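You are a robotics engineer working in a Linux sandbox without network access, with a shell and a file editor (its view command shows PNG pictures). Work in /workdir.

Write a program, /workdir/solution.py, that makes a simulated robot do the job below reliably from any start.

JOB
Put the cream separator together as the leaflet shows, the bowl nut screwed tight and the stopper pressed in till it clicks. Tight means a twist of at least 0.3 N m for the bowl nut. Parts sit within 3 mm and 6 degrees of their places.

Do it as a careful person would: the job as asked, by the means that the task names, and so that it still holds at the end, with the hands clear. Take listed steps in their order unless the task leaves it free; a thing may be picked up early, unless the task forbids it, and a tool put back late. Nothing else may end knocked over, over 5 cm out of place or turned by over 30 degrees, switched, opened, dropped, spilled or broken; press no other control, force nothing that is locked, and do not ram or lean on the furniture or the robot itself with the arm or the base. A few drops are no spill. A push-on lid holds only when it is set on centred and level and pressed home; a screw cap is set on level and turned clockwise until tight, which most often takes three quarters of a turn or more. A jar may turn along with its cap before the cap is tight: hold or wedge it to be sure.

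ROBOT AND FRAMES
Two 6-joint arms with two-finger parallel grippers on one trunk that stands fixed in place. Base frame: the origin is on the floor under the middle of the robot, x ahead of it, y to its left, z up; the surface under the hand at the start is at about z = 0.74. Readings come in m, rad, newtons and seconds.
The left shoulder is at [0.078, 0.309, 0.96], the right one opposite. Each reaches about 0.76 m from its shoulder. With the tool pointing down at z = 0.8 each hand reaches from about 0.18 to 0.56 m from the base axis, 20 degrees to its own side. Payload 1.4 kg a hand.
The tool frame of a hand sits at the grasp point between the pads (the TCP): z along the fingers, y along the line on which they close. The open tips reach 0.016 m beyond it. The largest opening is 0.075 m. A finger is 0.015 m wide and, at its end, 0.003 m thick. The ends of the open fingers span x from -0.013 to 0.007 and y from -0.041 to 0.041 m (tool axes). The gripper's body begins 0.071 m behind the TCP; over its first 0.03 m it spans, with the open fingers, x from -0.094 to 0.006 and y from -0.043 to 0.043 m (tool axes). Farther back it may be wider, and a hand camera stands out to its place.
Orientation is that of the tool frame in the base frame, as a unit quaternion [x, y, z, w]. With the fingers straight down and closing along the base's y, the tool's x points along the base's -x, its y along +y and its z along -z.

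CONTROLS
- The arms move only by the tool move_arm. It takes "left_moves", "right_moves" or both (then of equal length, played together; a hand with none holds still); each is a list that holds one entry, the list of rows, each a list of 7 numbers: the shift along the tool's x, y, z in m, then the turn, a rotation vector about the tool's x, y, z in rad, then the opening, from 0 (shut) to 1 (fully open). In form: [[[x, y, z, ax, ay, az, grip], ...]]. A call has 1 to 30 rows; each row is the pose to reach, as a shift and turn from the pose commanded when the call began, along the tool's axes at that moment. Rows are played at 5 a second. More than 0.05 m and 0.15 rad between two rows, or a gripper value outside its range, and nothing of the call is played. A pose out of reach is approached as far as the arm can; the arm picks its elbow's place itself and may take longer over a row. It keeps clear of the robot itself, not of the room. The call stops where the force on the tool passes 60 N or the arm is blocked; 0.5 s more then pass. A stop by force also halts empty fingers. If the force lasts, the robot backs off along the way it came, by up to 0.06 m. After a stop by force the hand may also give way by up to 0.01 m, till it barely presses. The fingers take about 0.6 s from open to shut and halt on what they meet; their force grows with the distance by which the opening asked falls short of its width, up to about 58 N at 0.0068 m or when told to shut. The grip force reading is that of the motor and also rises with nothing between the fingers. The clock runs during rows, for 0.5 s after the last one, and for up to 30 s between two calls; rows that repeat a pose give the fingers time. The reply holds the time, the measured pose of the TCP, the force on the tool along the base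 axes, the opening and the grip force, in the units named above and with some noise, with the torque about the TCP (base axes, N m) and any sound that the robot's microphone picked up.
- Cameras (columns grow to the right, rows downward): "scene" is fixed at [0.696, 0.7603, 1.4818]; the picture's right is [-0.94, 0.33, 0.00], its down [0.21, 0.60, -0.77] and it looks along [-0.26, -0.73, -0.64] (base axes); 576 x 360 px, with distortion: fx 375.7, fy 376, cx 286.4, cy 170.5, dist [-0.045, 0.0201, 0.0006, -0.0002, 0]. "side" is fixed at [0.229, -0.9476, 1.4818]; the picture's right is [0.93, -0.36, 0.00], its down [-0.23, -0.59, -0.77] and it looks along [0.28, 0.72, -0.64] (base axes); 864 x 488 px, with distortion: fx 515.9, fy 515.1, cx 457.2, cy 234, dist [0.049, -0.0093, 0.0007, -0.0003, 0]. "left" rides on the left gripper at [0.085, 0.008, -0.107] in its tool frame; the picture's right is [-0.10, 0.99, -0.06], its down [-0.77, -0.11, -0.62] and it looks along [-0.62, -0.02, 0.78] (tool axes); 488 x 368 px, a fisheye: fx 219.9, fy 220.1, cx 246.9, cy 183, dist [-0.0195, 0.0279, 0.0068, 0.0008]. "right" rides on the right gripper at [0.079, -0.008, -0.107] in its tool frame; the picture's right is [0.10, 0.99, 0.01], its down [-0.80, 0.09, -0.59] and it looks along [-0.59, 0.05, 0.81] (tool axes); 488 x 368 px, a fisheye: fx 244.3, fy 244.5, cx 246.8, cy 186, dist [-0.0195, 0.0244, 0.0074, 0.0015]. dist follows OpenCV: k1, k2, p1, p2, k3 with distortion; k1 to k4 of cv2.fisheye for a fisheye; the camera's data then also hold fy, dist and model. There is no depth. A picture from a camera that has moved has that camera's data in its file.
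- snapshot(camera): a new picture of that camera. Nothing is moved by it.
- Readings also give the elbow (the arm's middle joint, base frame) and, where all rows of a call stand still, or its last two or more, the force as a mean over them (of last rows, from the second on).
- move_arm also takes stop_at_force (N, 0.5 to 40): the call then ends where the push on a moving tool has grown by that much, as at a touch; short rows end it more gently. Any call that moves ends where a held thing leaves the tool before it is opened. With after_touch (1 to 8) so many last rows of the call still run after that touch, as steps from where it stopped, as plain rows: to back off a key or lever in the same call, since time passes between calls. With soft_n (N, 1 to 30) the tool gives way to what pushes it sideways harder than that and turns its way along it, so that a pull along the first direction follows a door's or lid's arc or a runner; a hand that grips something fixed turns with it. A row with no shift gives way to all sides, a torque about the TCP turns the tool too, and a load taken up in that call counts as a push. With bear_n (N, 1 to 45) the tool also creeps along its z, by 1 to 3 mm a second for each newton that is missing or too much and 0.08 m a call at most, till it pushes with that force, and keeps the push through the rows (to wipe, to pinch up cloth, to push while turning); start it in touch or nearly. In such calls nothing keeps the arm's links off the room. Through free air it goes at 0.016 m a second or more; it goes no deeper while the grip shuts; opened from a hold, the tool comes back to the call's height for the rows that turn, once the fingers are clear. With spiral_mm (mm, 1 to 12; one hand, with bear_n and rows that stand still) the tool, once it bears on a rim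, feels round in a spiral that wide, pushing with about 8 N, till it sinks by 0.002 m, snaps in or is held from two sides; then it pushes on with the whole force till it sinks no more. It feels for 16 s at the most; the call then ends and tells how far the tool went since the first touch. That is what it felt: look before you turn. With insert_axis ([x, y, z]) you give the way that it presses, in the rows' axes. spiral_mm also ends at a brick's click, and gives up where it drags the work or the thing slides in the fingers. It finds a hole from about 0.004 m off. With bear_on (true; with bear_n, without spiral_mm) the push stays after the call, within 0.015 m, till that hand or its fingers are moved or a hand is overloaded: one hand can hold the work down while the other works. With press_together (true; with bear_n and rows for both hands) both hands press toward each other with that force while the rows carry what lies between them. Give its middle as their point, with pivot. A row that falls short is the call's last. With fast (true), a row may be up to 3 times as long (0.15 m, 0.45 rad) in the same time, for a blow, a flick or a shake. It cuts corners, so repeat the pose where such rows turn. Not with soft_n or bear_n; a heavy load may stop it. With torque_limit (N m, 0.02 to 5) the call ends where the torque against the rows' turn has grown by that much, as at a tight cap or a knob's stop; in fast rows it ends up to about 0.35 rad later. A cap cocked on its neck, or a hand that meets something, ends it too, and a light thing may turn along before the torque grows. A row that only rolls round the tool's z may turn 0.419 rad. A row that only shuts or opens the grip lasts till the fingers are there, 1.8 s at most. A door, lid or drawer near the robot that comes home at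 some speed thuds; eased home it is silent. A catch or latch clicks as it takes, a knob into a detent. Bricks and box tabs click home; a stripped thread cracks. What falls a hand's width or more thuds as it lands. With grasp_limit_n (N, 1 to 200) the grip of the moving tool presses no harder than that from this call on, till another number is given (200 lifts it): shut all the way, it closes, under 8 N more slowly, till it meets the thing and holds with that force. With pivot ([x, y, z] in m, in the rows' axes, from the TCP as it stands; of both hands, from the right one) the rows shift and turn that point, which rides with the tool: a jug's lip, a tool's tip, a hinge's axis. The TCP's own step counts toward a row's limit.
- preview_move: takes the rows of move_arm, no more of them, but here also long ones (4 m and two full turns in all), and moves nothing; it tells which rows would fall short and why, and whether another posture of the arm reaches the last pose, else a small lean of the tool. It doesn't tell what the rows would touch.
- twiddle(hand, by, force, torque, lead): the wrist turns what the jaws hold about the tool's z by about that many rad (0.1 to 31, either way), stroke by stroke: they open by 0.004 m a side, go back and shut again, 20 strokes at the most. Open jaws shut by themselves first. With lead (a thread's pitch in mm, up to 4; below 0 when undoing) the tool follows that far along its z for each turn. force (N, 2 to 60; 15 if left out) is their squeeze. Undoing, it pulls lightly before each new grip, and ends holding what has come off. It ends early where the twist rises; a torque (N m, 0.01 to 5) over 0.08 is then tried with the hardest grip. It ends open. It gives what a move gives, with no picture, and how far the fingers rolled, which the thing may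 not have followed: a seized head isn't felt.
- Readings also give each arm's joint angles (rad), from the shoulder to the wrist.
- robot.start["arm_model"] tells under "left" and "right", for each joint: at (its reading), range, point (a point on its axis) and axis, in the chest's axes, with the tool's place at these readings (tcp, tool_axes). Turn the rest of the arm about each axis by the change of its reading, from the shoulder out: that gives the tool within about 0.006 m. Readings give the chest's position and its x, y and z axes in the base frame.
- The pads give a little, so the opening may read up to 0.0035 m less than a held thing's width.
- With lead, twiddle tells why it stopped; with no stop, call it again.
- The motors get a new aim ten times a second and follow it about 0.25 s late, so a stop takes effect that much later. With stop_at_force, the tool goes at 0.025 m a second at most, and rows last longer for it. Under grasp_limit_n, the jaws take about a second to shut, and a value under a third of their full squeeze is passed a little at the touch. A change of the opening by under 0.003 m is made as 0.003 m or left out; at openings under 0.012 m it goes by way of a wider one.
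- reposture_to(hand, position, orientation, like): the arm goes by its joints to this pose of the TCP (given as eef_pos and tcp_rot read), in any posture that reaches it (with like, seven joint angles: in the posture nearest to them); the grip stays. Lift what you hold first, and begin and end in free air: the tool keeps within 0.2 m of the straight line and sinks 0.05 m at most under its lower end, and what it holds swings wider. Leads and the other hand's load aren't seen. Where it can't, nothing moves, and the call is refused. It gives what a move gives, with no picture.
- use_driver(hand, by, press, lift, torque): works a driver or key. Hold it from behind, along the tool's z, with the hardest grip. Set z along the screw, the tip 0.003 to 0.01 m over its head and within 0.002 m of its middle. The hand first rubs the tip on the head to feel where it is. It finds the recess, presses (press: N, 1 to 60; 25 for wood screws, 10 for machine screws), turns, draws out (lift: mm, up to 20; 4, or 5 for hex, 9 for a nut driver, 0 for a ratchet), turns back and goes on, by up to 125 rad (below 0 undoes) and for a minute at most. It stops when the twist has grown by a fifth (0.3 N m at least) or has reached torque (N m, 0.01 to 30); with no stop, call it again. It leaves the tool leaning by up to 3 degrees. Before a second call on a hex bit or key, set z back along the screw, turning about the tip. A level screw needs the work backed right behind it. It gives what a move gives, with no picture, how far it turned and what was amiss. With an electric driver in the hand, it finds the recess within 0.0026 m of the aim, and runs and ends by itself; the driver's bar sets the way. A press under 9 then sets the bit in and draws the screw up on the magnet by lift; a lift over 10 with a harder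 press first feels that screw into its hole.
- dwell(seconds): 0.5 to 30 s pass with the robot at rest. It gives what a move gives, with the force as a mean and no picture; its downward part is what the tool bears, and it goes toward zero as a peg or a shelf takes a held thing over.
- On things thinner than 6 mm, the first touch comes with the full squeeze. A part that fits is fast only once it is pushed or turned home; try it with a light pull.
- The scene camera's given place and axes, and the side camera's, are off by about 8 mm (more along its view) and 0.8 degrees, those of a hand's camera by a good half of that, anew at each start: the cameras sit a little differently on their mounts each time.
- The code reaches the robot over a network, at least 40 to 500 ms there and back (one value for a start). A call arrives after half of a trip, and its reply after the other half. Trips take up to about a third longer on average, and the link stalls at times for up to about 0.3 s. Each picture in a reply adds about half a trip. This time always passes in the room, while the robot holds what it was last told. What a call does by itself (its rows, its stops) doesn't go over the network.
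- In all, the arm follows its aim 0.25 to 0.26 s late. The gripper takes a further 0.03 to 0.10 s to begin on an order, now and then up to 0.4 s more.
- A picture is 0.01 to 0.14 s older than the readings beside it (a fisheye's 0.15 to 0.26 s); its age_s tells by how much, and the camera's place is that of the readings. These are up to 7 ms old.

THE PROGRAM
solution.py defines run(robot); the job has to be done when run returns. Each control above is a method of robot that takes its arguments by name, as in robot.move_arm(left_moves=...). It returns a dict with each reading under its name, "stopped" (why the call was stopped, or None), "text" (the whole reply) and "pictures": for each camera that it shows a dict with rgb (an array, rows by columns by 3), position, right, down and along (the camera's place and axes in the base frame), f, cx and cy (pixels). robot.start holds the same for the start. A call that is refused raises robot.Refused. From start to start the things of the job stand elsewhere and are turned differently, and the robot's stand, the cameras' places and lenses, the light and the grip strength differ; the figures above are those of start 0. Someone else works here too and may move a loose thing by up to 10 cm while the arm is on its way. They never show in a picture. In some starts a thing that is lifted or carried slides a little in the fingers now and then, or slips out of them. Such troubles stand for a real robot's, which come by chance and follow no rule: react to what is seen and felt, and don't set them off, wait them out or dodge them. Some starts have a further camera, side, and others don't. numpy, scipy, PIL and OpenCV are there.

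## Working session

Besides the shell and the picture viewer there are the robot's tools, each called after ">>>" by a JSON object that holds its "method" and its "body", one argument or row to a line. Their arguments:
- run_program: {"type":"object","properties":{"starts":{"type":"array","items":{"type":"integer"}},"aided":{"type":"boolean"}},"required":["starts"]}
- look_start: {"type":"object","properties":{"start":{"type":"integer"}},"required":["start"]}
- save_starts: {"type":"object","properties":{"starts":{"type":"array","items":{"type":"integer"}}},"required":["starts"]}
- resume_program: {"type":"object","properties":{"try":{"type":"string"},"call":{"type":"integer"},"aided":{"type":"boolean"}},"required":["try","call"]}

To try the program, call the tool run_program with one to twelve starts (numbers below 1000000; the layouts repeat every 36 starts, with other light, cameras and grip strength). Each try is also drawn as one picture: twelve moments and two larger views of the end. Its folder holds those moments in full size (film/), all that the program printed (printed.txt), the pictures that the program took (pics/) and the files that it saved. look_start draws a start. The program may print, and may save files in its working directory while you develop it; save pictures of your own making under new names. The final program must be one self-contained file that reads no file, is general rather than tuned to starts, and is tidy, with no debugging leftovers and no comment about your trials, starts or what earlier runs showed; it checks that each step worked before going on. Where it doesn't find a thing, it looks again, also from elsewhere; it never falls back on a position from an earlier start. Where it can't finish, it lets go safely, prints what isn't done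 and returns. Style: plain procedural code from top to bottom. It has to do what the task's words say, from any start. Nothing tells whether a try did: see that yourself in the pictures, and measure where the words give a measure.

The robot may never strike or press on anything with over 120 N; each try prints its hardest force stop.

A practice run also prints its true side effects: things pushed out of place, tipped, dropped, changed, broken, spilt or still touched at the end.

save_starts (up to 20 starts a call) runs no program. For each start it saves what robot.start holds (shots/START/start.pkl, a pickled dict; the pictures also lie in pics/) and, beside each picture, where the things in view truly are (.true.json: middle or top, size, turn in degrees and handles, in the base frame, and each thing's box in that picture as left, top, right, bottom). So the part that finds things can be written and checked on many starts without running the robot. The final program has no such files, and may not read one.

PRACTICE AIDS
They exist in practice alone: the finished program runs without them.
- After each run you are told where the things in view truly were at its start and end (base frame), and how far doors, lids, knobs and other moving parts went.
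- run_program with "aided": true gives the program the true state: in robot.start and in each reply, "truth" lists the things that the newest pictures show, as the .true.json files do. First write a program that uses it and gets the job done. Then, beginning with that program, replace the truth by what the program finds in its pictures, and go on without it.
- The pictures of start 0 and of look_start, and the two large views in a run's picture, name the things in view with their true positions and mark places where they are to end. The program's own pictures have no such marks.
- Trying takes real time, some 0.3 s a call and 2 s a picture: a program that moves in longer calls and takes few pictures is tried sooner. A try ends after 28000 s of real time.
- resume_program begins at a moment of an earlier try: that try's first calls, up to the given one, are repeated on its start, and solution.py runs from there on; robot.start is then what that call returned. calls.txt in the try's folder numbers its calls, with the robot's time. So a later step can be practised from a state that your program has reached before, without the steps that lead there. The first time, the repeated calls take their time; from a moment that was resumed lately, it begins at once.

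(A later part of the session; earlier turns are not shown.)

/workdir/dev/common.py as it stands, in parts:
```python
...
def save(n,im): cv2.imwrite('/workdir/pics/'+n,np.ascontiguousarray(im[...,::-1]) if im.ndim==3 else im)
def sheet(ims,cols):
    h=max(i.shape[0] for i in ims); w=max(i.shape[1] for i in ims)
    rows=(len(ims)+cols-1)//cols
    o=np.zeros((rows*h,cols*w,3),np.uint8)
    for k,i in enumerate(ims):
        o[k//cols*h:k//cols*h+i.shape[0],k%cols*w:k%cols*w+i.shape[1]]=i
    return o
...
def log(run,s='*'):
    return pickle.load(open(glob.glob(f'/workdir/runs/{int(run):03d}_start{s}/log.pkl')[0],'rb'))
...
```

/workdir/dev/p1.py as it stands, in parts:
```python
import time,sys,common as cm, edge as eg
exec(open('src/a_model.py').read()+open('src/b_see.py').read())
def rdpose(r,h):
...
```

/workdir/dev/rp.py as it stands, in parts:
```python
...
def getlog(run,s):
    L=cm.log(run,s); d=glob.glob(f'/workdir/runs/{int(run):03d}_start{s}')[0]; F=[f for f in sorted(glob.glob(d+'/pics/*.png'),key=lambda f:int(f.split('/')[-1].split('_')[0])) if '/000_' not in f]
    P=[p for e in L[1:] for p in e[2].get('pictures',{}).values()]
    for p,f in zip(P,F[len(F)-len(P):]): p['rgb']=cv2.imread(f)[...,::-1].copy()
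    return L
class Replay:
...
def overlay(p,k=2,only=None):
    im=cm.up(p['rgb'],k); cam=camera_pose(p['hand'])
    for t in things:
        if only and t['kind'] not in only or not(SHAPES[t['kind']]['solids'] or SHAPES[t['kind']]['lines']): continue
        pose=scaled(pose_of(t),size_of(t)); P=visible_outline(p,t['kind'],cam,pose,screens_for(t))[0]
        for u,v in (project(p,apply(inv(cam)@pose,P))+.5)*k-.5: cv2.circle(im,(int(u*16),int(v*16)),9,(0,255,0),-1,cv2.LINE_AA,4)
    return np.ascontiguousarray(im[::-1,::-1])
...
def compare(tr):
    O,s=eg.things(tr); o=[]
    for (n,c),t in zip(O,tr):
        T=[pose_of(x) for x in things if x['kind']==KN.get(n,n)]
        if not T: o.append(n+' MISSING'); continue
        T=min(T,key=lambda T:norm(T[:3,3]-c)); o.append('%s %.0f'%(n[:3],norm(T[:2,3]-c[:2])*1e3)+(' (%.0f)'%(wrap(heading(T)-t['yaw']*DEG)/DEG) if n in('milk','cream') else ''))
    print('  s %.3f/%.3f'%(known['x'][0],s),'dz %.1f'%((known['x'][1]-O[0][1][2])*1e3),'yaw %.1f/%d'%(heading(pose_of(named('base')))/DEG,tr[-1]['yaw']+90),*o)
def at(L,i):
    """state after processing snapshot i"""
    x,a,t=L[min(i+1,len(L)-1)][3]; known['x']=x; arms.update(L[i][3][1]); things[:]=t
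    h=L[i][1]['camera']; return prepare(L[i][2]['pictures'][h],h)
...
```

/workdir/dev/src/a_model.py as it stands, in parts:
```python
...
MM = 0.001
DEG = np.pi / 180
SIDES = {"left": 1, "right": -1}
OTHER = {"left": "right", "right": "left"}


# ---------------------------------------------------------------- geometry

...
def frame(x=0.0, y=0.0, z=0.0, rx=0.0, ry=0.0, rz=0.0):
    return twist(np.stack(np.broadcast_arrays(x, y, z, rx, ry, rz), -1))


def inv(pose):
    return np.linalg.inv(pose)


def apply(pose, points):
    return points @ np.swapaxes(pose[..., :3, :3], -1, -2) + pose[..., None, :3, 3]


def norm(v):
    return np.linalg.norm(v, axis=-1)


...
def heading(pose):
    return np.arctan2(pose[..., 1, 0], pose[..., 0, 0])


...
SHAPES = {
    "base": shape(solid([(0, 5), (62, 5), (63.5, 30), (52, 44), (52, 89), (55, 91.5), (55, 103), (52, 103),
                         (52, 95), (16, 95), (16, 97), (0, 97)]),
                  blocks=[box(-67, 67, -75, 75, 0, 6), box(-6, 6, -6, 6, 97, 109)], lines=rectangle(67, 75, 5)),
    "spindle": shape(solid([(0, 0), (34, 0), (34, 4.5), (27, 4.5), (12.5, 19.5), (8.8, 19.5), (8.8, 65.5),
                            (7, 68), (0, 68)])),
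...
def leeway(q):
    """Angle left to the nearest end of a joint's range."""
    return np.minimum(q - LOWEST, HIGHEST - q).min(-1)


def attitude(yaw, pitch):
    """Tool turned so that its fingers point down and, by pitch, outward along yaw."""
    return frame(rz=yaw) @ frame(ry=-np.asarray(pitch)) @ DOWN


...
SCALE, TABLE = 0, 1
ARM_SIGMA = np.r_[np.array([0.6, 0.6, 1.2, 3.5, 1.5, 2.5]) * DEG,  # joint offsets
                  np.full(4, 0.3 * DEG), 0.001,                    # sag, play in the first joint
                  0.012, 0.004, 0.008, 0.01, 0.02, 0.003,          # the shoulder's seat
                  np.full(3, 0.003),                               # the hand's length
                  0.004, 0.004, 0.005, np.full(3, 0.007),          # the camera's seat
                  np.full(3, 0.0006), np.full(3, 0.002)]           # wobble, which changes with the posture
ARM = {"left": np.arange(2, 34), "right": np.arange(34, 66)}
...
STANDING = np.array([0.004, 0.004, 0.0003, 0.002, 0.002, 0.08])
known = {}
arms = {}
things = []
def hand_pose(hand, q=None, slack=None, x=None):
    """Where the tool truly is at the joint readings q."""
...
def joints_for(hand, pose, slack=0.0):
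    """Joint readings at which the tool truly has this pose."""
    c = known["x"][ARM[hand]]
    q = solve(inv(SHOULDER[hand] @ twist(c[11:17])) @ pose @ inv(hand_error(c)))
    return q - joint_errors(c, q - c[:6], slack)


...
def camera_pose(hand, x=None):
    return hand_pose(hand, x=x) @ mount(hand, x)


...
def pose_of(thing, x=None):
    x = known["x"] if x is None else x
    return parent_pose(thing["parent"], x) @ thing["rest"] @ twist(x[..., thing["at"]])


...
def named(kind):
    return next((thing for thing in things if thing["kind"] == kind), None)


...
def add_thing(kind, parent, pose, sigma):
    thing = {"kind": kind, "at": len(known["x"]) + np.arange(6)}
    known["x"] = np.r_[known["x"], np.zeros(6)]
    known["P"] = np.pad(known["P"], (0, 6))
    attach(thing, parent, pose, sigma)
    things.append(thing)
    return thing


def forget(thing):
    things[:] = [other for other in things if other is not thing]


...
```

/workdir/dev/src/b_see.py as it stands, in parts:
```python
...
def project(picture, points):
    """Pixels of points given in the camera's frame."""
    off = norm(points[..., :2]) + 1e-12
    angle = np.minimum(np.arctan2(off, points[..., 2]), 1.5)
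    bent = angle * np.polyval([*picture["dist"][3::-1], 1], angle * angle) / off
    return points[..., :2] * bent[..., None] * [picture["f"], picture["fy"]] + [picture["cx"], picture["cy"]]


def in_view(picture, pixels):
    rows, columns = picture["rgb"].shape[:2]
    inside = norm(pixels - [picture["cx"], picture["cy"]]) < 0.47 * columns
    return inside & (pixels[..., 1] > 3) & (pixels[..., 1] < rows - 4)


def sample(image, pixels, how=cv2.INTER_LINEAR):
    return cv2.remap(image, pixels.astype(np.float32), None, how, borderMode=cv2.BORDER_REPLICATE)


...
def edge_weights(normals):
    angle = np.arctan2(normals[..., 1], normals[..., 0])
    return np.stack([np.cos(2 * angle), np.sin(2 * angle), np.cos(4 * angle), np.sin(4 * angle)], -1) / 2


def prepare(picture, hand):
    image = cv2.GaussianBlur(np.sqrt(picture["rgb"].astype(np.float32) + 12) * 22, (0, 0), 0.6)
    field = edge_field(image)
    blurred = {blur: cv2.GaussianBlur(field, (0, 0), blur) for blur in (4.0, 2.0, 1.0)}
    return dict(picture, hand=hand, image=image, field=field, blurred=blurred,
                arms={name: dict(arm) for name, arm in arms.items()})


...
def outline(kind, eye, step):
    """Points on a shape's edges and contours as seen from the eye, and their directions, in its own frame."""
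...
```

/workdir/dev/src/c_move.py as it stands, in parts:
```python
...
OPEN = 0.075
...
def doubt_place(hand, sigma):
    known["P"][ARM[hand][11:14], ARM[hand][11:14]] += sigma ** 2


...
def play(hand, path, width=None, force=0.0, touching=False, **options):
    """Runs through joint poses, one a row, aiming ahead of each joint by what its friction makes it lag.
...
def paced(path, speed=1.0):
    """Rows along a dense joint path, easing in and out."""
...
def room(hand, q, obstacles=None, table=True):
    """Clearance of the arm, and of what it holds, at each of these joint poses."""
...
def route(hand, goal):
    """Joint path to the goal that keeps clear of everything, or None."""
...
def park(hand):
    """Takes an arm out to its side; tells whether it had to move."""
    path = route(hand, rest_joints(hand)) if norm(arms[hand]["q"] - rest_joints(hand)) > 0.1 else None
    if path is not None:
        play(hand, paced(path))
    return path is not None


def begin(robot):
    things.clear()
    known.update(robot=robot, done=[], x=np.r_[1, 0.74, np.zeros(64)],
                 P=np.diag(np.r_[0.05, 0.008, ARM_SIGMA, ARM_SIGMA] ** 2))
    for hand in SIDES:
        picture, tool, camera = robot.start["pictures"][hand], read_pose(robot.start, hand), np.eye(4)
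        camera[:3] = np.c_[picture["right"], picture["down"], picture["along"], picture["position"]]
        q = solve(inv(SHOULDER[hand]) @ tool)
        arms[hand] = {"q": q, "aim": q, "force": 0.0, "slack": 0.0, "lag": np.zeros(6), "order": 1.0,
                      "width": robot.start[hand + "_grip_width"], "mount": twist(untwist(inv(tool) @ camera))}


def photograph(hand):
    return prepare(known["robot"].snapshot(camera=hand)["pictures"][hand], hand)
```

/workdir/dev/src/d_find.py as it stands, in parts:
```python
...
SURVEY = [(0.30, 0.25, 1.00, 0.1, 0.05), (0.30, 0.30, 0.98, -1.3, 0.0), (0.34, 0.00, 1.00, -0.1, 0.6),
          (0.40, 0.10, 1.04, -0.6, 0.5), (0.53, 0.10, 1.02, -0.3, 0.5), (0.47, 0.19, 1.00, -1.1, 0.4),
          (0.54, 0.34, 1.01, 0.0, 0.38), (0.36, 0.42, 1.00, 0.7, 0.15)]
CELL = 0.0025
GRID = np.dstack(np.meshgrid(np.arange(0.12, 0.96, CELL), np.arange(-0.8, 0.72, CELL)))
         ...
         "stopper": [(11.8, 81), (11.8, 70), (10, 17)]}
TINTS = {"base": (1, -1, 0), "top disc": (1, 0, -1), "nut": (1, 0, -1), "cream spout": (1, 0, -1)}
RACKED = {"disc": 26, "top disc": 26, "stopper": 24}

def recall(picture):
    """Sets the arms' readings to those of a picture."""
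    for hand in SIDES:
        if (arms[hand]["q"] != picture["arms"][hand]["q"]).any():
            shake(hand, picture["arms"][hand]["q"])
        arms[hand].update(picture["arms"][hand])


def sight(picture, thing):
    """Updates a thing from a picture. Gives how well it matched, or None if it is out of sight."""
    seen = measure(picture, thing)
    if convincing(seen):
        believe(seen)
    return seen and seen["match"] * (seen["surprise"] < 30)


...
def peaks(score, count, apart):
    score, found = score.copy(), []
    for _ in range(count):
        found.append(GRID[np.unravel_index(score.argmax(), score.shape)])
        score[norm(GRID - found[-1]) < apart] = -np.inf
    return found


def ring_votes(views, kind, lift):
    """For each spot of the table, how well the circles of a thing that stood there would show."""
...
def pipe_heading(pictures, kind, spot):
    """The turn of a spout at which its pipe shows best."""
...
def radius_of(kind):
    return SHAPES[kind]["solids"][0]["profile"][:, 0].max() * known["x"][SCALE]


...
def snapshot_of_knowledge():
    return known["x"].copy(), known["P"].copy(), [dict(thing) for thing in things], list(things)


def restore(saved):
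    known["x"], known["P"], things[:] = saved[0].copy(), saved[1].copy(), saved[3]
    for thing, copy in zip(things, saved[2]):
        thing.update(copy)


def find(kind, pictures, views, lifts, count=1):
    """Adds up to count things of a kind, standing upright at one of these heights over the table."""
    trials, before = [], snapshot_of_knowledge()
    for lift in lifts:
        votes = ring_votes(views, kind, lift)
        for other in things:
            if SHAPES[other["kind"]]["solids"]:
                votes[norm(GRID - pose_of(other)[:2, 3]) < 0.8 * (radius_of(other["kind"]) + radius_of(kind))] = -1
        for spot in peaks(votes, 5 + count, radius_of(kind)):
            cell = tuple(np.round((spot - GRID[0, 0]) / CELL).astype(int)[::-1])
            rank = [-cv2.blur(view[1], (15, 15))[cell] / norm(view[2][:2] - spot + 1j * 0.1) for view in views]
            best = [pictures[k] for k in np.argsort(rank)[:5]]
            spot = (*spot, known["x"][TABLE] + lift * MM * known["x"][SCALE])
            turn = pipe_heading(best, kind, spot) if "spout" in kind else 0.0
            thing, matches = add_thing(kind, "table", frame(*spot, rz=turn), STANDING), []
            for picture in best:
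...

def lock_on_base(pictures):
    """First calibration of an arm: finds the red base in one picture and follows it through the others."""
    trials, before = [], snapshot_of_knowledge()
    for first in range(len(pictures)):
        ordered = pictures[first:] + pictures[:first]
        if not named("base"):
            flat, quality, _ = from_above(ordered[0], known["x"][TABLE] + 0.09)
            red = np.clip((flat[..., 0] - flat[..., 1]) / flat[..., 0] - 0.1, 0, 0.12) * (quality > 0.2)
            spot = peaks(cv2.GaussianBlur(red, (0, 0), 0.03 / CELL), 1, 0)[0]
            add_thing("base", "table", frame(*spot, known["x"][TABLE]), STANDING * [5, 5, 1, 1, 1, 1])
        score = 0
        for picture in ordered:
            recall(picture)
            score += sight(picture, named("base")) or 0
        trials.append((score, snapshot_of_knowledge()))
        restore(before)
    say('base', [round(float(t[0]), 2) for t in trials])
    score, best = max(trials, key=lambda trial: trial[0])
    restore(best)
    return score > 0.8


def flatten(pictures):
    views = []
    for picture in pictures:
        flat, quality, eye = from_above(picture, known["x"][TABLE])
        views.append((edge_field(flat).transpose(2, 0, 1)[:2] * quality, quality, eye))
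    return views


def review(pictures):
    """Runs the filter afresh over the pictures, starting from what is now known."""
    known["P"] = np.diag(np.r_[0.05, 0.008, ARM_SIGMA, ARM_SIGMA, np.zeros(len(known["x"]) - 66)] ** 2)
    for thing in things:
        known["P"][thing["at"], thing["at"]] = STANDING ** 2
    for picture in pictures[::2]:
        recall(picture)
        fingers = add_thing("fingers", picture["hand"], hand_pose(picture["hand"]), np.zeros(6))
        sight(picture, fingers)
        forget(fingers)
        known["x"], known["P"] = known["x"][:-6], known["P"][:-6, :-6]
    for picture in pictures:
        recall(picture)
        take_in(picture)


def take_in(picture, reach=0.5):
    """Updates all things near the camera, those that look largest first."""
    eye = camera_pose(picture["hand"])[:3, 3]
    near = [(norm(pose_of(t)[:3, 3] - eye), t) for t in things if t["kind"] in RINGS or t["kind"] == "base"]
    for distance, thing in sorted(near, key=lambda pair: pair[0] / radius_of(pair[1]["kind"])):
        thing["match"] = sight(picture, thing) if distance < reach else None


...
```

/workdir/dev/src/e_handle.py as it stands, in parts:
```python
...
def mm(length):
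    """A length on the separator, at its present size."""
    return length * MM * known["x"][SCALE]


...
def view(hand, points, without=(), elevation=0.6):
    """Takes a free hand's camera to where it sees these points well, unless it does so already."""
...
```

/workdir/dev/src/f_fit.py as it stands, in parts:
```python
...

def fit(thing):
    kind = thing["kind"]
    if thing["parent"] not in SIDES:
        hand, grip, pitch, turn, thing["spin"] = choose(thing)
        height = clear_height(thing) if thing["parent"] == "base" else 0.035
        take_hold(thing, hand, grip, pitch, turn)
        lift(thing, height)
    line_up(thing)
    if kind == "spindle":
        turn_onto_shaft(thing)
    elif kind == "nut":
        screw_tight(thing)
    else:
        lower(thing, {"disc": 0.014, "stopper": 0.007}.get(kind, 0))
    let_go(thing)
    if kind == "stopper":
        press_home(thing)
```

```bash
cd /workdir/dev; python - <<'E'
import common as cm
for s,r in((3,range(77,86,2)),(0,range(70,79,2)),(5,range(189,198,2))):
    L=cm.log(17,s); print(cm.np.diff([L[i][2]['clock'] for i in r]))
L=cm.log(17,4); print(L[110][2]['text'][:200],L[110][2]['right_grip_width'],L[110][2]['right_eef_pos'],L[109][2]['right_eef_pos'],len(L[110][1]['right_moves'][0]))
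E
sed -n '/choose milk/,/CHECKPOINT cream/p' ../runs/017_start4/out.txt | cut -c1-160
```

```text
[1.5 1.4 1.5 1.9]
[1.6 1.6 1.5 2.2]
[2.1 2.2 2.1 2.7]
clock: 215.4
left_eef_pos: [0.5243, 0.0475, 0.9949]
left_tcp_rot: [0.129, 0.953, -0.043, 0.271]
left_contact_force: [0.4, -0.2, 1.0]
left_torque: [0.03, 0.02, -0.04]
left_grip_width: 0.0215
left_finge 0.0 [0.656, -0.2578, 0.7956] [0.6612, -0.2572, 0.7675] 7
35 choose milk spout [(0.0, 'l', -53.4, 20, 0), (0.09, 'r', 53.4, 30, 0)]
37   look right []
37 pick milk spout right 0.5902074710235441 [-2.9  0.2 -0.4  2.3  3.4  3.4]
40   look right []
40  down 0.6120766997890875 [ 0.  -0.5  0.1  1.3 -7.6 -2.1]
40  settled [ 0.  -0.5  0.1  1.3 -7.6 -2.1]
41  shut 0.0027 0.0030744746845086978
43   look right [('milk sp', 0.52)]
43  lifted 0.5206236828349913 [ -1.8   0.    0.2  -3.4   3.1 -15.3] 0.0027 T(412 -395 775 yaw -113 tilt 0)
46   look right [('milk sp', 0.59)]
46   above -2.1 -0.2 17.0 lean 0.6 turn -0.5 T(506 6 853 yaw 107 tilt 1) 
49   look left [('base', 0.18), ('milk sp', 0.27)]
49   other 0.1 0.8 14.7 lean 0.6 turn -1.3 T(505 8 852 yaw 107 tilt 0) 
50   entry 0.2 0.5 9.9 lean 0.2 turn 0.0  
51   lowered 0.5 -0.4 1.0 lean 0.5 turn 0.4  F[2.9, 1.5, 2.1] M[-0.05, 0.03, 0.03]  
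55   look right [('milk sp', 0.57), ('top dis', 0.09)]
56   look left [('milk sp', 0.33)]
56   released -0.1 -0.2 0.3 lean 0.3 turn 0.8 T(505 8 838 yaw 109 tilt 0) 
56 CHECKPOINT milk spout1 call 55
56 choose cream spout [(0.17, 'l', -53.4, 20, 0), (0.0, 'r', -53.4, 30, 0)]
58   look left []
58 pick cream spout left 0.618370488703471 [10.9 -0.9 -5.6 -3.5  6.5  5.9]
63   look left []
63  down 0.5155436007943528 [-1.3 -0.7 -3.5 -1.9 -2.4  5.1]
64  settled [-0.6  0.3 -0.1  4.6 -0.8 -1.4]
65  shut 0.0027 0.003094229173570499
67   look left [('cream s', 0.55)]
67  lifted 0.5465886511817257 [  0.6   0.7  -1.4  -2.    9.2 -10.1] 0.0027 T(544 401 768 yaw -50 tilt 1)
70   look left [('cream s', 0.58), ('milk sp', 0.49)]
70   above -4.2 10.0 27.5 lean 0.8 turn 0.3 T(517 7 898 yaw -112 tilt 1) 
74   look right [('cream s', 0.49), ('milk sp', 0.67)]
74   other 0.0 -0.7 11.0 lean 0.5 turn -0.3 T(505 8 882 yaw -112 tilt 1) 
75   entry 0.9 0.7 10.4 lean 0.3 turn -0.5  
76   lowered 0.5 1.0 1.4 lean 0.9 turn 0.4  F[6.4, -4.8, 2.5] M[0.0, 0.07, -0.02]  
80   look left [('cream s', 0.65), ('milk sp', 0.34)]
81   look right [('cream s', 0.52), ('milk sp', 0.73)]
81   released -0.9 -1.7 0.3 lean 0.7 turn 1.1 T(506 8 872 yaw -111 tilt 0) 
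81 CHECKPOINT cream spout2 call 80
```

```bash
cd /workdir/dev; cat > r1.py <<'E'
exec(open('rp.py').read())
np.set_printoptions(precision=1)
L=getlog(17,4); ims=[]
for i in (48,55):
    p=at(L,i); ims.append(overlay(p,2)); print(arms['left']['q'].round(2).tolist(),camera_pose('left')[:3,3]*1e3,hand_pose('left')[:3,3]*1e3)
for i in (37,48,49,56,58,70,80,83): print(i,L[i][3][0][ARM['left']]/ARM_SIGMA)
print([(i,t['yaw']) for i,e in enumerate(L) if e[0]=='snapshot' and i>50 for t in e[2]['truth'] if 'white' in t['name']])
cm.save('a.png',cm.sheet(ims,2))
E
python r1.py
```

```text
[-0.12, 0.95, 0.84, 1.21, -1.27, -1.5] [571.9 227.2 904.6] [552.7 105.9 958.8]
[-0.12, 0.95, 0.85, 1.2, -1.27, -1.5] [570.5 226.8 901.9] [551.5 105.4 956. ]
37 [ 1.2  3.5 -3.9  2.8 -1.1 -0.5  3.1 -3.1 -1.  -2.1  2.4  1.4  1.  -2.3  0.4 -1.8  0.3  0.1  0.2 -0.7 -0.4 -1.2 -0.7 -1.8  0.7  0.  -0.1  0.4 -0.4 -0.2 -0.2  0.3]
48 [ 1.2  3.6 -3.9  2.7 -1.1 -0.5  3.1 -3.1 -1.  -2.1  2.4  1.4  1.  -2.2  0.4 -1.8  0.3  0.1  0.2 -0.7 -0.4 -1.2 -0.7 -1.8  0.7  0.  -0.   0.  -0.  -0.  -0.   0. ]
49 [ 0.8  3.7 -3.9  2.8 -1.1 -0.3  3.  -3.1 -1.4 -1.7  1.5  1.4  1.5 -2.1  0.3 -1.9  0.2  0.   0.3 -0.3 -0.4 -1.2 -0.7 -1.8  0.7  0.  -0.9 -0.9 -0.8  1.4 -0.3 -0.9]
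56 [ 0.7  3.8 -3.8  2.7 -1.1 -0.3  3.1 -3.1 -1.3 -1.7  1.4  1.4  1.6 -2.   0.3 -1.9  0.2  0.1  0.3 -0.2 -0.4 -1.2 -0.7 -1.8  0.6  0.  -0.8 -1.3 -0.6  1.5 -0.2 -0.9]
58 [ 0.8  3.7 -3.6  2.6 -1.1 -0.3  2.7 -2.7 -1.2 -1.4  1.3  0.6  1.8 -1.4  0.5 -1.7  0.2  0.3  0.3 -0.3 -0.4 -1.2 -0.7 -1.9  0.6  0.   0.2 -0.1 -0.4 -1.3 -0.7  0. ]
70 [ 0.9  3.8 -2.8  2.2 -1.  -0.4  2.5 -1.9 -0.7 -0.9  1.   1.3  1.1 -1.   0.5 -1.7  0.2  0.5  0.5 -0.4 -0.4 -1.3 -0.7 -2.   0.5 -0.1 -0.5  1.   0.2 -0.9 -0.6  0.4]
80 [ 0.9  3.8 -2.8  2.2 -1.  -0.4  2.5 -1.9 -0.7 -0.9  0.7  1.3  1.2 -1.1  0.5 -1.7  0.2  0.5  0.5 -0.5 -0.4 -1.3 -0.7 -2.1  0.5 -0.1 -0.   1.4  0.6 -1.6 -0.7  0.2]
83 [ 0.9  3.8 -2.7  2.2 -1.  -0.4  2.6 -1.9 -0.7 -0.9  0.7  0.9  1.3 -1.3  0.5 -1.7  0.2  0.5  0.5 -0.5 -0.4 -1.3 -0.7 -2.1  0.5 -0.1  0.2  0.7  0.2 -0.8 -0.3  0.2]
[(54, 109.0), (55, 109.0), (57, 109.0), (62, 109.0), (66, 109.0), (69, 109.0), (73, 109.0), (79, 115.0), (80, 115.0), (82, 115.0), (85, 115.0), (89, 115.0), (91, 115.0), (95, 115.0), (101, 115.0), (102, 115.0), (104, 115.0), (106, 115.0)]
```

View /workdir/pics/a.png

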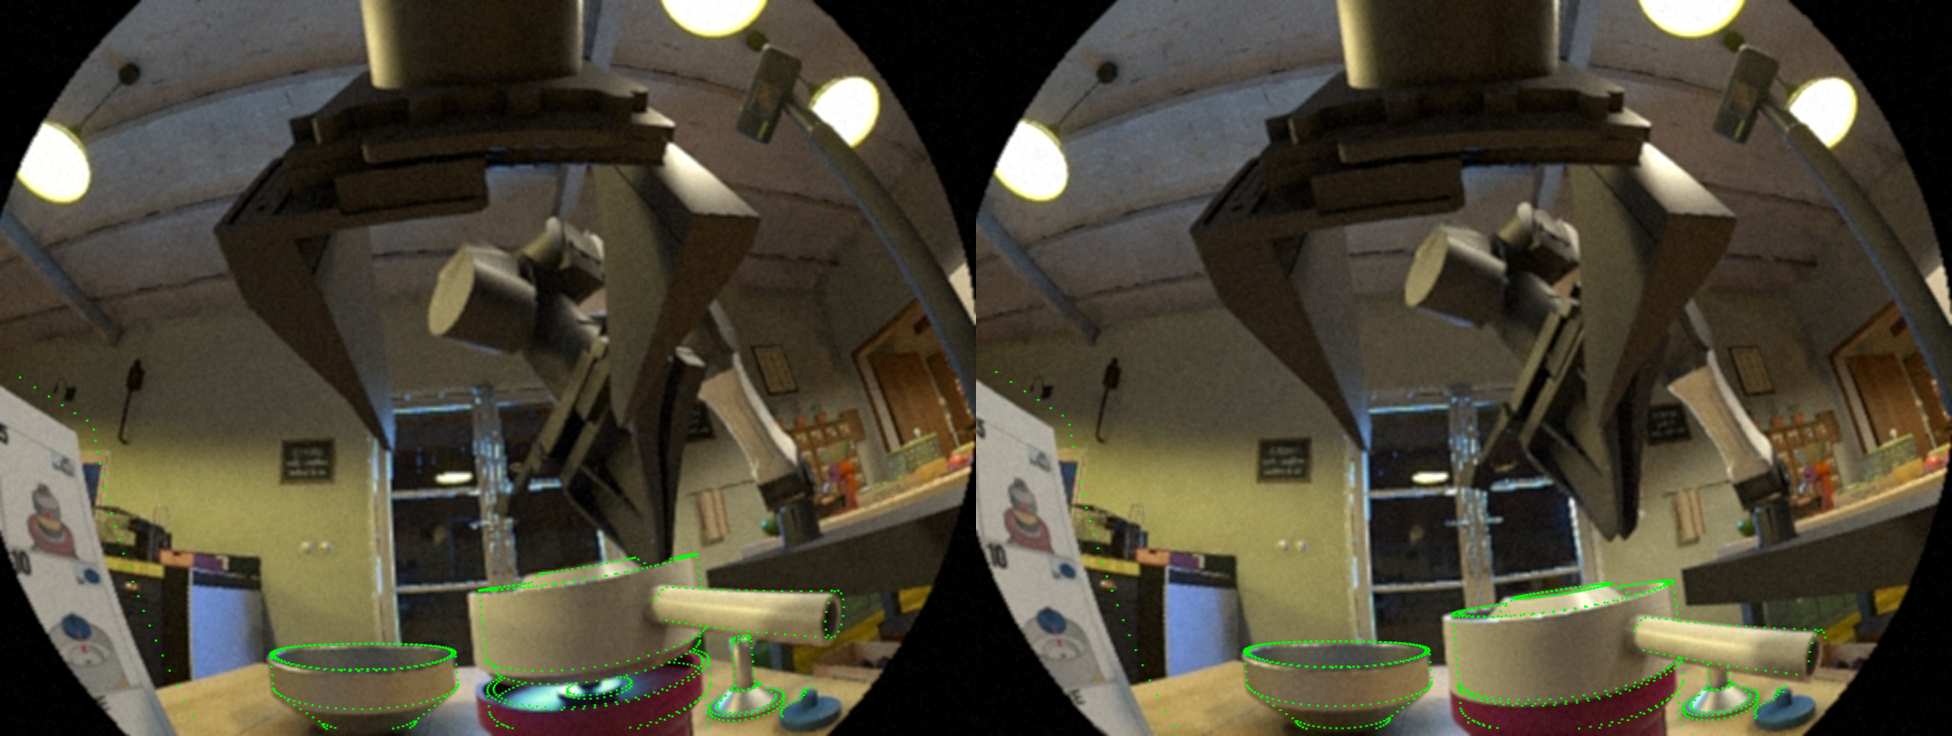

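```bash
cd /workdir/dev; cat >> rp.py <<'E'
def survey_pics(L,n=16):
    begin(Replay(L)); P=[]
    for i,e in enumerate(L):
        if e[0]=='snapshot' and len(P)<n:
            arms.update({h:dict(a) for h,a in e[3][1].items()}); P.append(prepare(e[2]['pictures'][e[1]['camera']],e[1]['camera']))
    return P
E
cat > r5.py <<'E'
exec(open('rp.py').read())
np.set_printoptions(precision=1)
L=getlog(17,4); pictures=survey_pics(L)
def show(n): print(n,(known['x'][ARM['left']]/ARM_SIGMA)[:17],known['x'][:2].round(4).tolist())
review(pictures); show('r')
for first in (0, len(SURVEY)):
    lock_on_base([pictures[first + k] for k in (3, 2, 5, 4)]); show('lock')
views = flatten(pictures)
for kind in ("hopper", "cream spout", "milk spout", "float chamber"):
    find(kind, pictures, views, [0]); show(kind)
review(pictures); show('r')
views = flatten(pictures)
for kind in ("top disc", "disc", "stopper", "hood", "spindle", "float", "nut"):
    find(kind, pictures, views, [RACKED.get(kind, 0)], 6 if kind == "disc" else 1); show(kind)
review(pictures); show('r'); ims=[]
for p in pictures[:8]:
    recall(p); take_in(p); print([(t['kind'][:5],round(float(t['match']),2)) for t in things if t.get('match') is not None]); ims.append(overlay(p,1))
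compare(L[0][2]['truth']); cm.save('a.png',cm.sheet(ims,4))
E
python r5.py
```

```text
r [ 0.  0. -0.  0.  0.  0.  0.  0.  0.  0.  0. -0. -0.  0.  0. -0. -0.] [1.0, 0.74]
base [1.73, 1.73, 1.91, 1.86]
lock [ 0.3  0.9 -1.4  1.5 -0.8 -0.   1.4 -0.5  0.5 -0.6 -0.2  0.3  0.3  0.4  0.9 -0.1  0.1] [1.0162, 0.7371]
base [2.11, 2.1, 2.09, 2.07]
lock [ 0.2  0.5 -1.5  1.7 -0.7 -0.2  1.7 -0.5  0.4 -0.4  0.5  0.9  0.6 -0.5  0.2 -0.3  0.1] [0.9944, 0.7397]
hopper [(0.59, 0.67, -0.26), (0.13, 0.56, 0.42), (0.13, 0.44, -0.4)]
hopper [ 0.   0.5 -1.7  1.8 -0.7 -0.2  1.8 -0.6  0.4 -0.2  0.7  1.   0.5 -0.8  0.  -0.4 -0. ] [0.9862, 0.7407]
cream spout [(0.39, 0.55, 0.42), (0.34, 0.42, -0.4), (0.2, 0.62, 0.16)]
cream spout [ 1.   0.9 -2.3  2.  -1.3 -0.1  2.  -0.9  0.3 -0.7  0.5  0.9  1.4 -1.3  1.  -0.7  0.3] [0.9835, 0.7442]
milk spout [(0.47, 0.41, -0.4), (0.23, 0.61, 0.16), (0.11, 0.2, -0.27)]
milk spout [ 1.   1.5 -2.4  2.1 -1.3 -0.1  2.  -1.   0.3 -0.6  0.6  1.   1.4 -1.5  1.1 -1.1  0.3] [0.9807, 0.745]
float chamber [(0.38, 0.61, 0.16), (0.12, 0.34, 0.18), (0.12, 0.2, 0.27)]
float chamber [ 1.1  1.8 -2.5  2.1 -1.2 -0.3  2.4 -1.2 -0.2 -1.   1.7  1.1  1.2 -1.4  0.9 -1.   0.3] [0.9789, 0.7452]
r [ 1.4  2.6 -3.2  2.4 -1.2 -0.5  2.6 -1.8 -1.2 -1.2  3.3  1.3  1.  -1.8  0.8 -1.4  0.4] [0.9744, 0.7478]
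top disc [(0.38, 0.43, 0.25), (0.35, 0.35, 0.33), (0.34, 0.35, 0.25)]
top disc [ 1.4  3.  -3.5  2.5 -1.1 -0.5  2.5 -2.  -1.3 -1.4  2.9  1.3  1.1 -1.8  0.7 -1.4  0.4] [0.9726, 0.7487]
disc [(0.32, 0.36, 0.41), (0.15, 0.43, 0.17), (0.13, 0.74, 0.05)]
disc [ 1.6  3.1 -3.4  2.5 -1.1 -0.5  2.4 -2.2 -1.1 -1.4  2.7  1.3  1.  -1.9  0.6 -1.6  0.4] [0.9688, 0.75]
stopper [(0.47, 0.43, 0.17), (0.12, 0.15, 0.44), (0.08, 0.15, -0.42)]
stopper [ 1.5  3.  -3.3  2.5 -1.1 -0.5  2.3 -2.3 -1.1 -1.4  2.7  1.4  1.  -1.8  0.7 -1.5  0.4] [0.9671, 0.7502]
hood [(0.44, 0.62, -0.03), (0.15, 0.13, -0.45), (0.14, 0.18, -0.1)]
hood [ 1.3  3.  -3.4  2.5 -1.1 -0.5  2.4 -2.3 -1.1 -1.5  3.   1.4  1.1 -1.9  0.6 -1.5  0.4] [0.9659, 0.7504]
spindle [(0.47, 0.34, -0.11), (0.19, 0.33, -0.04), (0.08, 0.12, -0.42)]
spindle [ 1.4  3.1 -3.3  2.5 -1.1 -0.5  2.5 -2.4 -1.2 -1.6  2.7  1.4  1.1 -1.9  0.6 -1.6  0.4] [0.9663, 0.7495]
float [(0.46, 0.33, -0.04), (0.18, 0.14, -0.46), (0.16, 0.32, 0.09)]
float [ 1.3  3.1 -3.3  2.5 -1.1 -0.5  2.5 -2.4 -1.2 -1.6  2.6  1.4  1.  -2.   0.6 -1.6  0.4] [0.9657, 0.7496]
nut [(0.57, 0.33, 0.09), (0.17, 0.45, 0.07), (0.16, 0.45, -0.04)]
nut [ 1.4  3.1 -3.2  2.5 -1.1 -0.5  2.4 -2.5 -1.1 -1.5  2.6  1.4  1.  -2.   0.6 -1.6  0.4] [0.9651, 0.7498]
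r [ 1.2  3.5 -3.9  2.8 -1.1 -0.5  3.1 -3.1 -1.  -2.1  2.4  1.4  1.  -2.3  0.4 -1.8  0.3] [0.9608, 0.752]
[('top d', 0.42), ('disc', 0.56), ('disc', 0.48), ('disc', 0.49), ('disc', 0.31), ('disc', 0.35), ('disc', 0.33), ('stopp', 0.52), ('float', 0.44), ('nut', 0.67)]
[('cream', 0.61), ('top d', 0.41), ('disc', 0.47), ('disc', 0.46), ('disc', 0.45), ('disc', 0.58), ('disc', 0.41), ('disc', 0.45), ('nut', 0.49)]
[('base', 0.48), ('top d', 0.41), ('disc', 0.45), ('disc', 0.34), ('stopp', 0.5), ('spind', 0.58), ('float', 0.48)]
[('base', 0.49), ('cream', 0.56), ('float', 0.39), ('stopp', 0.52), ('spind', 0.47), ('float', 0.47)]
[('base', 0.29), ('float', 0.46), ('hood', 0.42)]
[('base', 0.45), ('float', 0.36), ('disc', 0.71), ('stopp', 0.55), ('float', 0.41), ('nut', 0.62)]
[('base', 0.35), ('cream', 0.63), ('float', 0.42)]
[('cream', 0.55), ('top d', 0.41), ('disc', 0.6), ('disc', 0.53), ('disc', 0.61), ('disc', 0.41), ('disc', 0.43), ('stopp', 0.53)]
  s 0.959/0.960 dz 9.0 yaw -1.4/-2 spi 6 dis 6 dis 6 dis 5 dis 5 dis 6 dis 5 bra 6 hoo 12 mil 9 (1) cre 7 (1) cha 8 flo 5 hop 11 nut 5 sto 5
```

```bash
cd /workdir/dev; python - <<'E'
p='src/d_find.py'; s=open(p).read()
s=s.replace('''TINTS = {"base": (1, -1, 0), "top disc": (1, 0, -1), "nut": (1, 0, -1), "cream spout": (1, 0, -1)}\n''','')
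s=s.replace('''            if SHAPES[other["kind"]]["solids"]:
                votes''','''            if SHAPES[other["kind"]]["solids"] and not (other["kind"] == "peg" and lift == RACKED.get(kind)):
                votes''')
a=s.index('def review'); b=s.index('def take_in')
s=s[:a]+'''def review(pictures):
    """Runs the filter afresh over the pictures, looking for each thing where it is now thought to be."""
    known["P"] = np.diag(np.r_[0.05, 0.008, ARM_SIGMA, ARM_SIGMA, np.zeros(len(known["x"]) - 66)] ** 2)
    for thing in things:
        known["P"][thing["at"], thing["at"]] = STANDING ** 2
    lasting = np.r_[ARM["left"][:26], ARM["right"][:26]]
    pull = known["x"][lasting] / known["P"][lasting, lasting]
    for picture in pictures[::2]:
        recall(picture)
        fingers = add_thing("fingers", picture["hand"], hand_pose(picture["hand"]), np.zeros(6))
        sight(picture, fingers)
        forget(fingers)
        known["x"], known["P"] = known["x"][:-6], known["P"][:-6, :-6]
    for picture in pictures:
        recall(picture)
        take_in(picture)
    known["x"] -= known["P"][:, lasting] @ pull


'''+s[b:]
a=s.index('def survey')
s=s[:a]+'''def find_leaflet(pictures):
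    """The leaflet's stand leans behind the parts; the arms have to keep off it."""
    x, y, turn = np.meshgrid(np.arange(0.5, 0.95, 0.01), np.arange(-0.5, 0.5, 0.02), np.arange(-0.3, 0.31, 0.04))
    poses, score = frame(x.ravel(), y.ravel(), known["x"][TABLE], rz=turn.ravel()), 0
    points, tangents = outline("leaflet", np.zeros(3), 0.06)
    for picture in pictures:
        recall(picture)
        relative = (inv(camera_pose(picture["hand"])) @ poses).astype(np.float32)
        pixels, ahead = (project(picture, apply(relative, np.float32(points + k * tangents))) for k in (0, MM))
        edges = np.vstack([sample(picture["blurred"][4.0], part) for part in np.array_split(pixels, 2)])
        aligned = (edges * edge_weights((ahead - pixels)[..., ::-1] * [1, -1])).sum(2)
        score = score + (aligned * in_view(picture, pixels)).sum(1)
    tries = [(pose, pictures) for pose in poses[np.argsort(-score)[:12]]]
    keep_best("leaflet", tries, STANDING * [2, 3, 1, 1, 1, 0.5], 1)


def place_rack():
    """The rack is the board under the pegs that hold the discs and the stopper."""
    spots = np.float32([pose_of(thing)[:2, 3] for thing in things if thing["kind"] in RACKED])
    if len(spots) >= 6:
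        middle, sides, angle = cv2.minAreaRect(spots)
        turn = (angle + 90 * (sides[0] > sides[1])) * DEG
        add_thing("rack", "table", frame(*middle, known["x"][TABLE], rz=turn), STANDING)


def look_round():
    """Pictures of the whole table by both hands; each round takes them from other places."""
    rng, pictures = np.random.default_rng(known["rounds"]), []
    scatter = np.array([0.03, 0.04, 0.02, 0.3, 0.1]) * min(known["rounds"], 1)
    known["rounds"] += 1
    for hand, side in SIDES.items():
        park(OTHER[hand])
        for x, y, z, yaw, pitch in SURVEY + rng.uniform(-scatter, scatter, (len(SURVEY), 5)):
            steps = np.arange(3)
            poses = frame(x, side * y, z + 0.03 * steps[:, None]) @ attitude(side * yaw, pitch + 0.15 * steps)
            q = joints_for(hand, poses.reshape(-1, 4, 4))
            q = q[(leeway(q) > 0) & (room(hand, q) > 0.035)]
            path = route(hand, q[0]) if len(q) else None
            if path is not None:
                play(hand, paced(path), OPEN)
                pictures.append(photograph(hand))
    return pictures


def calibrate(pictures):
    """Finds the base and the large parts, and with them the errors of both arms."""
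    things.clear()
    known["x"] = np.r_[1, 0.74, np.zeros(64)]
    review(pictures)
    for hand in SIDES:
        own = [picture for picture in pictures if picture["hand"] == hand]
        own.sort(key=lambda picture: abs(hand_pose(hand, picture["arms"][hand]["q"])[1, 3]))
        if not lock_on_base(own[:4]):
            things.clear()
            return
    views = flatten(pictures)
    for kind in BY_SIZE[:4]:
        find(kind, pictures, views, [0])
    for _ in range(2):
        review(pictures)


def missing(kind):
    loose = [thing for thing in things if thing["kind"] == kind and not thing["home"]]
    return ORDER.count(kind) - known["done"].count(kind) - len(loose)


def drop_stale(pictures):
    """Forgets the loose parts that are no longer where they were."""
    loose = [(thing, []) for thing in things if thing["parent"] == "table" and thing["kind"] in ORDER]
    for picture in pictures:
        recall(picture)
        doubt_place(picture["hand"], 0.001)
        take_in(picture)
        for thing, matches in loose:
            matches.append(thing["match"])
    for thing, matches in loose:
        if overall(matches) < 0.22 and any(match is not None for match in matches):
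            forget(thing)


def survey():
    """Looks over the table and finds the parts that are not accounted for."""
    pictures, fresh = look_round(), not known["done"] and len(things) < 12
    if fresh:
        calibrate(pictures)
    else:
        drop_stale(pictures)
    if named("base"):
        views = flatten(pictures)
        for kind in filter(missing, BY_SIZE):
            find(kind, pictures, views, [RACKED.get(kind, 0)])
        if not named("leaflet"):
            find_leaflet(pictures)
        if not named("rack"):
            place_rack()
        if fresh:
            review(pictures)
        for kind in filter(missing, BY_SIZE):
            find(kind, pictures, views, {0, 10, RACKED.get(kind, 0)})
    recall(pictures[-1])
'''
a=s.index('def find('); b=s.index('def lock_on_base')
s=s[:a]+'''def overall(matches):
    matches = [match for match in matches if match is not None]
    return sum(matches) / (len(matches) + 0.5)


def try_out(kind, pose, pictures, sigma):
    """Adds a thing at about this pose and follows it through the pictures; gives how well it matched."""
    thing, matches = add_thing(kind, "table", pose, sigma), []
    for picture in pictures:
        recall(picture)
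        matches.append(sight(picture, thing))
    return overall(matches)


def keep_best(kind, tries, sigma, count):
    """Tries each pose in its pictures and keeps up to count things that match."""
    trials, before = [], snapshot_of_knowledge()
    for pose, pictures in tries:
        trials.append((try_out(kind, pose, pictures, sigma), pose_of(things[-1]), pictures))
        restore(before)
    trials.sort(key=lambda trial: -trial[0])
    say(kind, [(round(float(t[0]), 2), *t[1][:2, 3].round(2).tolist()) for t in trials[count - 1:count + 2]])
    for score, pose, pictures in trials:
        taken = any(t["kind"] == kind and norm(pose_of(t)[:2, 3] - pose[:2, 3]) < 0.03 for t in things)
        if count and score > 0.25 and not taken:
            try_out(kind, pose, pictures, sigma)
            count -= 1


def find(kind, pictures, views, lifts):
    """Looks for the missing parts of a kind, standing upright at one of these heights over the table."""
    tries = []
    for lift in lifts:
        votes = ring_votes(views, kind, lift)
        for other in things:
            if SHAPES[other["kind"]]["solids"] and not (other["kind"] == "peg" and lift == RACKED.get(kind)):
                votes[norm(GRID - pose_of(other)[:2, 3]) < 0.8 * (radius_of(other["kind"]) + radius_of(kind))] = -1
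        for spot in peaks(votes, 5 + missing(kind), radius_of(kind)):
            cell = tuple(np.round((spot - GRID[0, 0]) / CELL).astype(int)[::-1])
            rank = [-cv2.blur(view[1], (15, 15))[cell] / np.hypot(norm(view[2][:2] - spot), 0.14) for view in views]
            best = [pictures[k] for k in np.argsort(rank)[:5]]
            spot = (*spot, known["x"][TABLE] + mm(lift))
            tries.append((frame(*spot, rz=pipe_heading(best, kind, spot) if "spout" in kind else 0.0), best))
    keep_best(kind, tries, STANDING, missing(kind))


'''+s[b:]
s=s.replace('''RACKED = {''','''BY_SIZE = ("hopper", "cream spout", "milk spout", "float chamber", "top disc", "disc", "stopper", "hood", "spindle",
           "float", "nut")
RACKED = {''')
open(p,'w').write(s)
p='src/a_model.py'; s=open(p).read()
s=s.replace('''{"kind": kind, "at": len''','''{"kind": kind, "home": False, "match": None, "at": len''')
s=s.replace('''OTHER = {"left": "right", "right": "left"}
''','''OTHER = {"left": "right", "right": "left"}
ORDER = ["spindle", *["disc"] * 6, "top disc", "hood", "nut", "milk spout", "cream spout", "float chamber", "float",
         "hopper", "stopper"]
''')
open(p,'w').write(s)
p='src/c_move.py'; s=open(p).read()
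s=s.replace('done=[], x=','done=[], rounds=0, x=')
open(p,'w').write(s)
p='src/f_fit.py'; s=open(p).read()
a=s.index('ORDER = '); b=s.index('def fit(')
s=s[:a]+s[b:]
open(p,'w').write(s)
E
cat > p3.py <<'E'
exec(open('rp.py').read())
np.set_printoptions(precision=1)
for a in sys.argv[1:]:
    run,st=a.split(':'); L=getlog(run,st); pictures=survey_pics(L); look_round=lambda:pictures; O=[]
    def say(k,l): O.append('%s %s'%(k[:7],'/'.join('%.0f'%(100*(x[0] if k!='base' else x)) for x in l[:2])))
    t0=time.time(); survey(); u=known['x'][2:66]/np.r_[ARM_SIGMA,ARM_SIGMA]
    print(a,'%.0fs'%(time.time()-t0),'chi %.0f max %.1f'%(u@u,abs(u).max()),*O); compare(L[0][2]['truth'])
    if named('leaflet') and named('rack'): print('   leaflet',pose_of(named('leaflet'))[:2,3]*1e3,round(heading(pose_of(named('leaflet')))/DEG),'rack',pose_of(named('rack'))[:2,3]*1e3,round(heading(pose_of(named('rack')))/DEG))
ims=[]
for p in pictures: recall(p); ims.append(overlay(p,1))
cm.save('a.png',cm.sheet(ims,4))
E
export OMP_NUM_THREADS=1; python p3.py 17:0 17:3 > o1.txt 2>&1 & python p3.py 17:5 17:4 16:4 > o2.txt 2>&1; wait; cat o1.txt o2.txt
```

```text
17:0 34s chi 20 max 1.8 base 175/197 base 198/199 hopper 50/14 cream s 61/40 milk sp 50/30 float c 44/13 top dis 44/34 disc 40/18 stopper 45/13 hood 50/18 spindle 49/16 float 48/15 nut 57/18 leaflet 70/70
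  s 1.037/1.040 dz 6.6 yaw -3.4/-3 spi 4 dis 2 dis 2 dis 2 dis 1 dis 2 dis 2 bra 2 hoo 3 mil 6 (-0) cre 4 (-0) cha 3 flo 4 hop 7 nut 4 sto 2
   leaflet [779.3 147.4] 0 rack [459.2 233.7] 177
17:3 35s chi 29 max 1.8 base 207/207 base 204/202 hopper 56/19 cream s 59/43 milk sp 47/32 float c 50/16 top dis 42/35 disc 37/17 stopper 50/12 hood 54/15 spindle 50/14 float 45/17 nut 58/14 leaflet 56/55
  s 1.047/1.050 dz 12.4 yaw -5.9/-6 spi 5 dis 7 dis 6 dis 7 dis 6 dis 7 dis 7 bra 6 hoo 5 mil 5 (0) cre 7 (0) cha 5 flo 5 hop 7 nut 6 sto 6
   leaflet [646.8 137.5] -7 rack [326.8 282.3] 174
17:5 35s chi 18 max 1.6 base 173/52 base 166/165 hopper 54/16 cream s 46/45 milk sp 53/32 float c 45/12 top dis 37/30 disc 30/23 stopper 48/14 hood 59/14 spindle 44/18 float 47/16 nut 48/17 leaflet 53/53
  s 0.998/1.000 dz 5.0 yaw -3.8/-4 spi 5 dis 5 dis 5 dis 5 dis 5 dis 6 dis 5 bra 5 hoo 5 mil 6 (-0) cre 3 (2) cha 6 flo 4 hop 5 nut 4 sto 4
   leaflet [674.6 -26.9] -3 rack [332.5  71. ] 176
17:4 34s chi 55 max 3.2 base 172/189 base 210/209 hopper 59/14 cream s 49/34 milk sp 47/23 float c 37/12 top dis 38/35 disc 32/15 stopper 48/10 hood 44/15 spindle 47/19 float 45/20 nut 56/17 leaflet 68/68
  s 0.963/0.960 dz 8.7 yaw -1.5/-2 spi 4 dis 5 dis 4 dis 4 dis 4 dis 5 dis 4 bra 4 hoo 9 mil 6 (1) cre 5 (1) cha 6 flo 3 hop 8 nut 3 sto 4
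   leaflet [718.9 172.8] -1 rack [395.1 289.5] 178
16:4 37s chi 54 max 3.2 base 191/189 base 208/205 hopper 59/13 cream s 51/39 milk sp 48/23 float c 37/14 top dis 38/33 disc 18/16 stopper 48/10 hood 44/16 spindle 46/20 float 48/16 nut 58/17 leaflet 68/68 disc 29/24
  s 0.963/0.960 dz 10.1 yaw -1.5/-2 spi 6 dis 73 dis 9 dis 9 dis 8 dis 8 dis 8 bra 9 hoo 7 mil 5 (1) cre 10 (1) cha 8 flo 7 hop 5 nut 8 sto 8
   leaflet [710.5 172.2] -1 rack [386.6 289.5] 178
```

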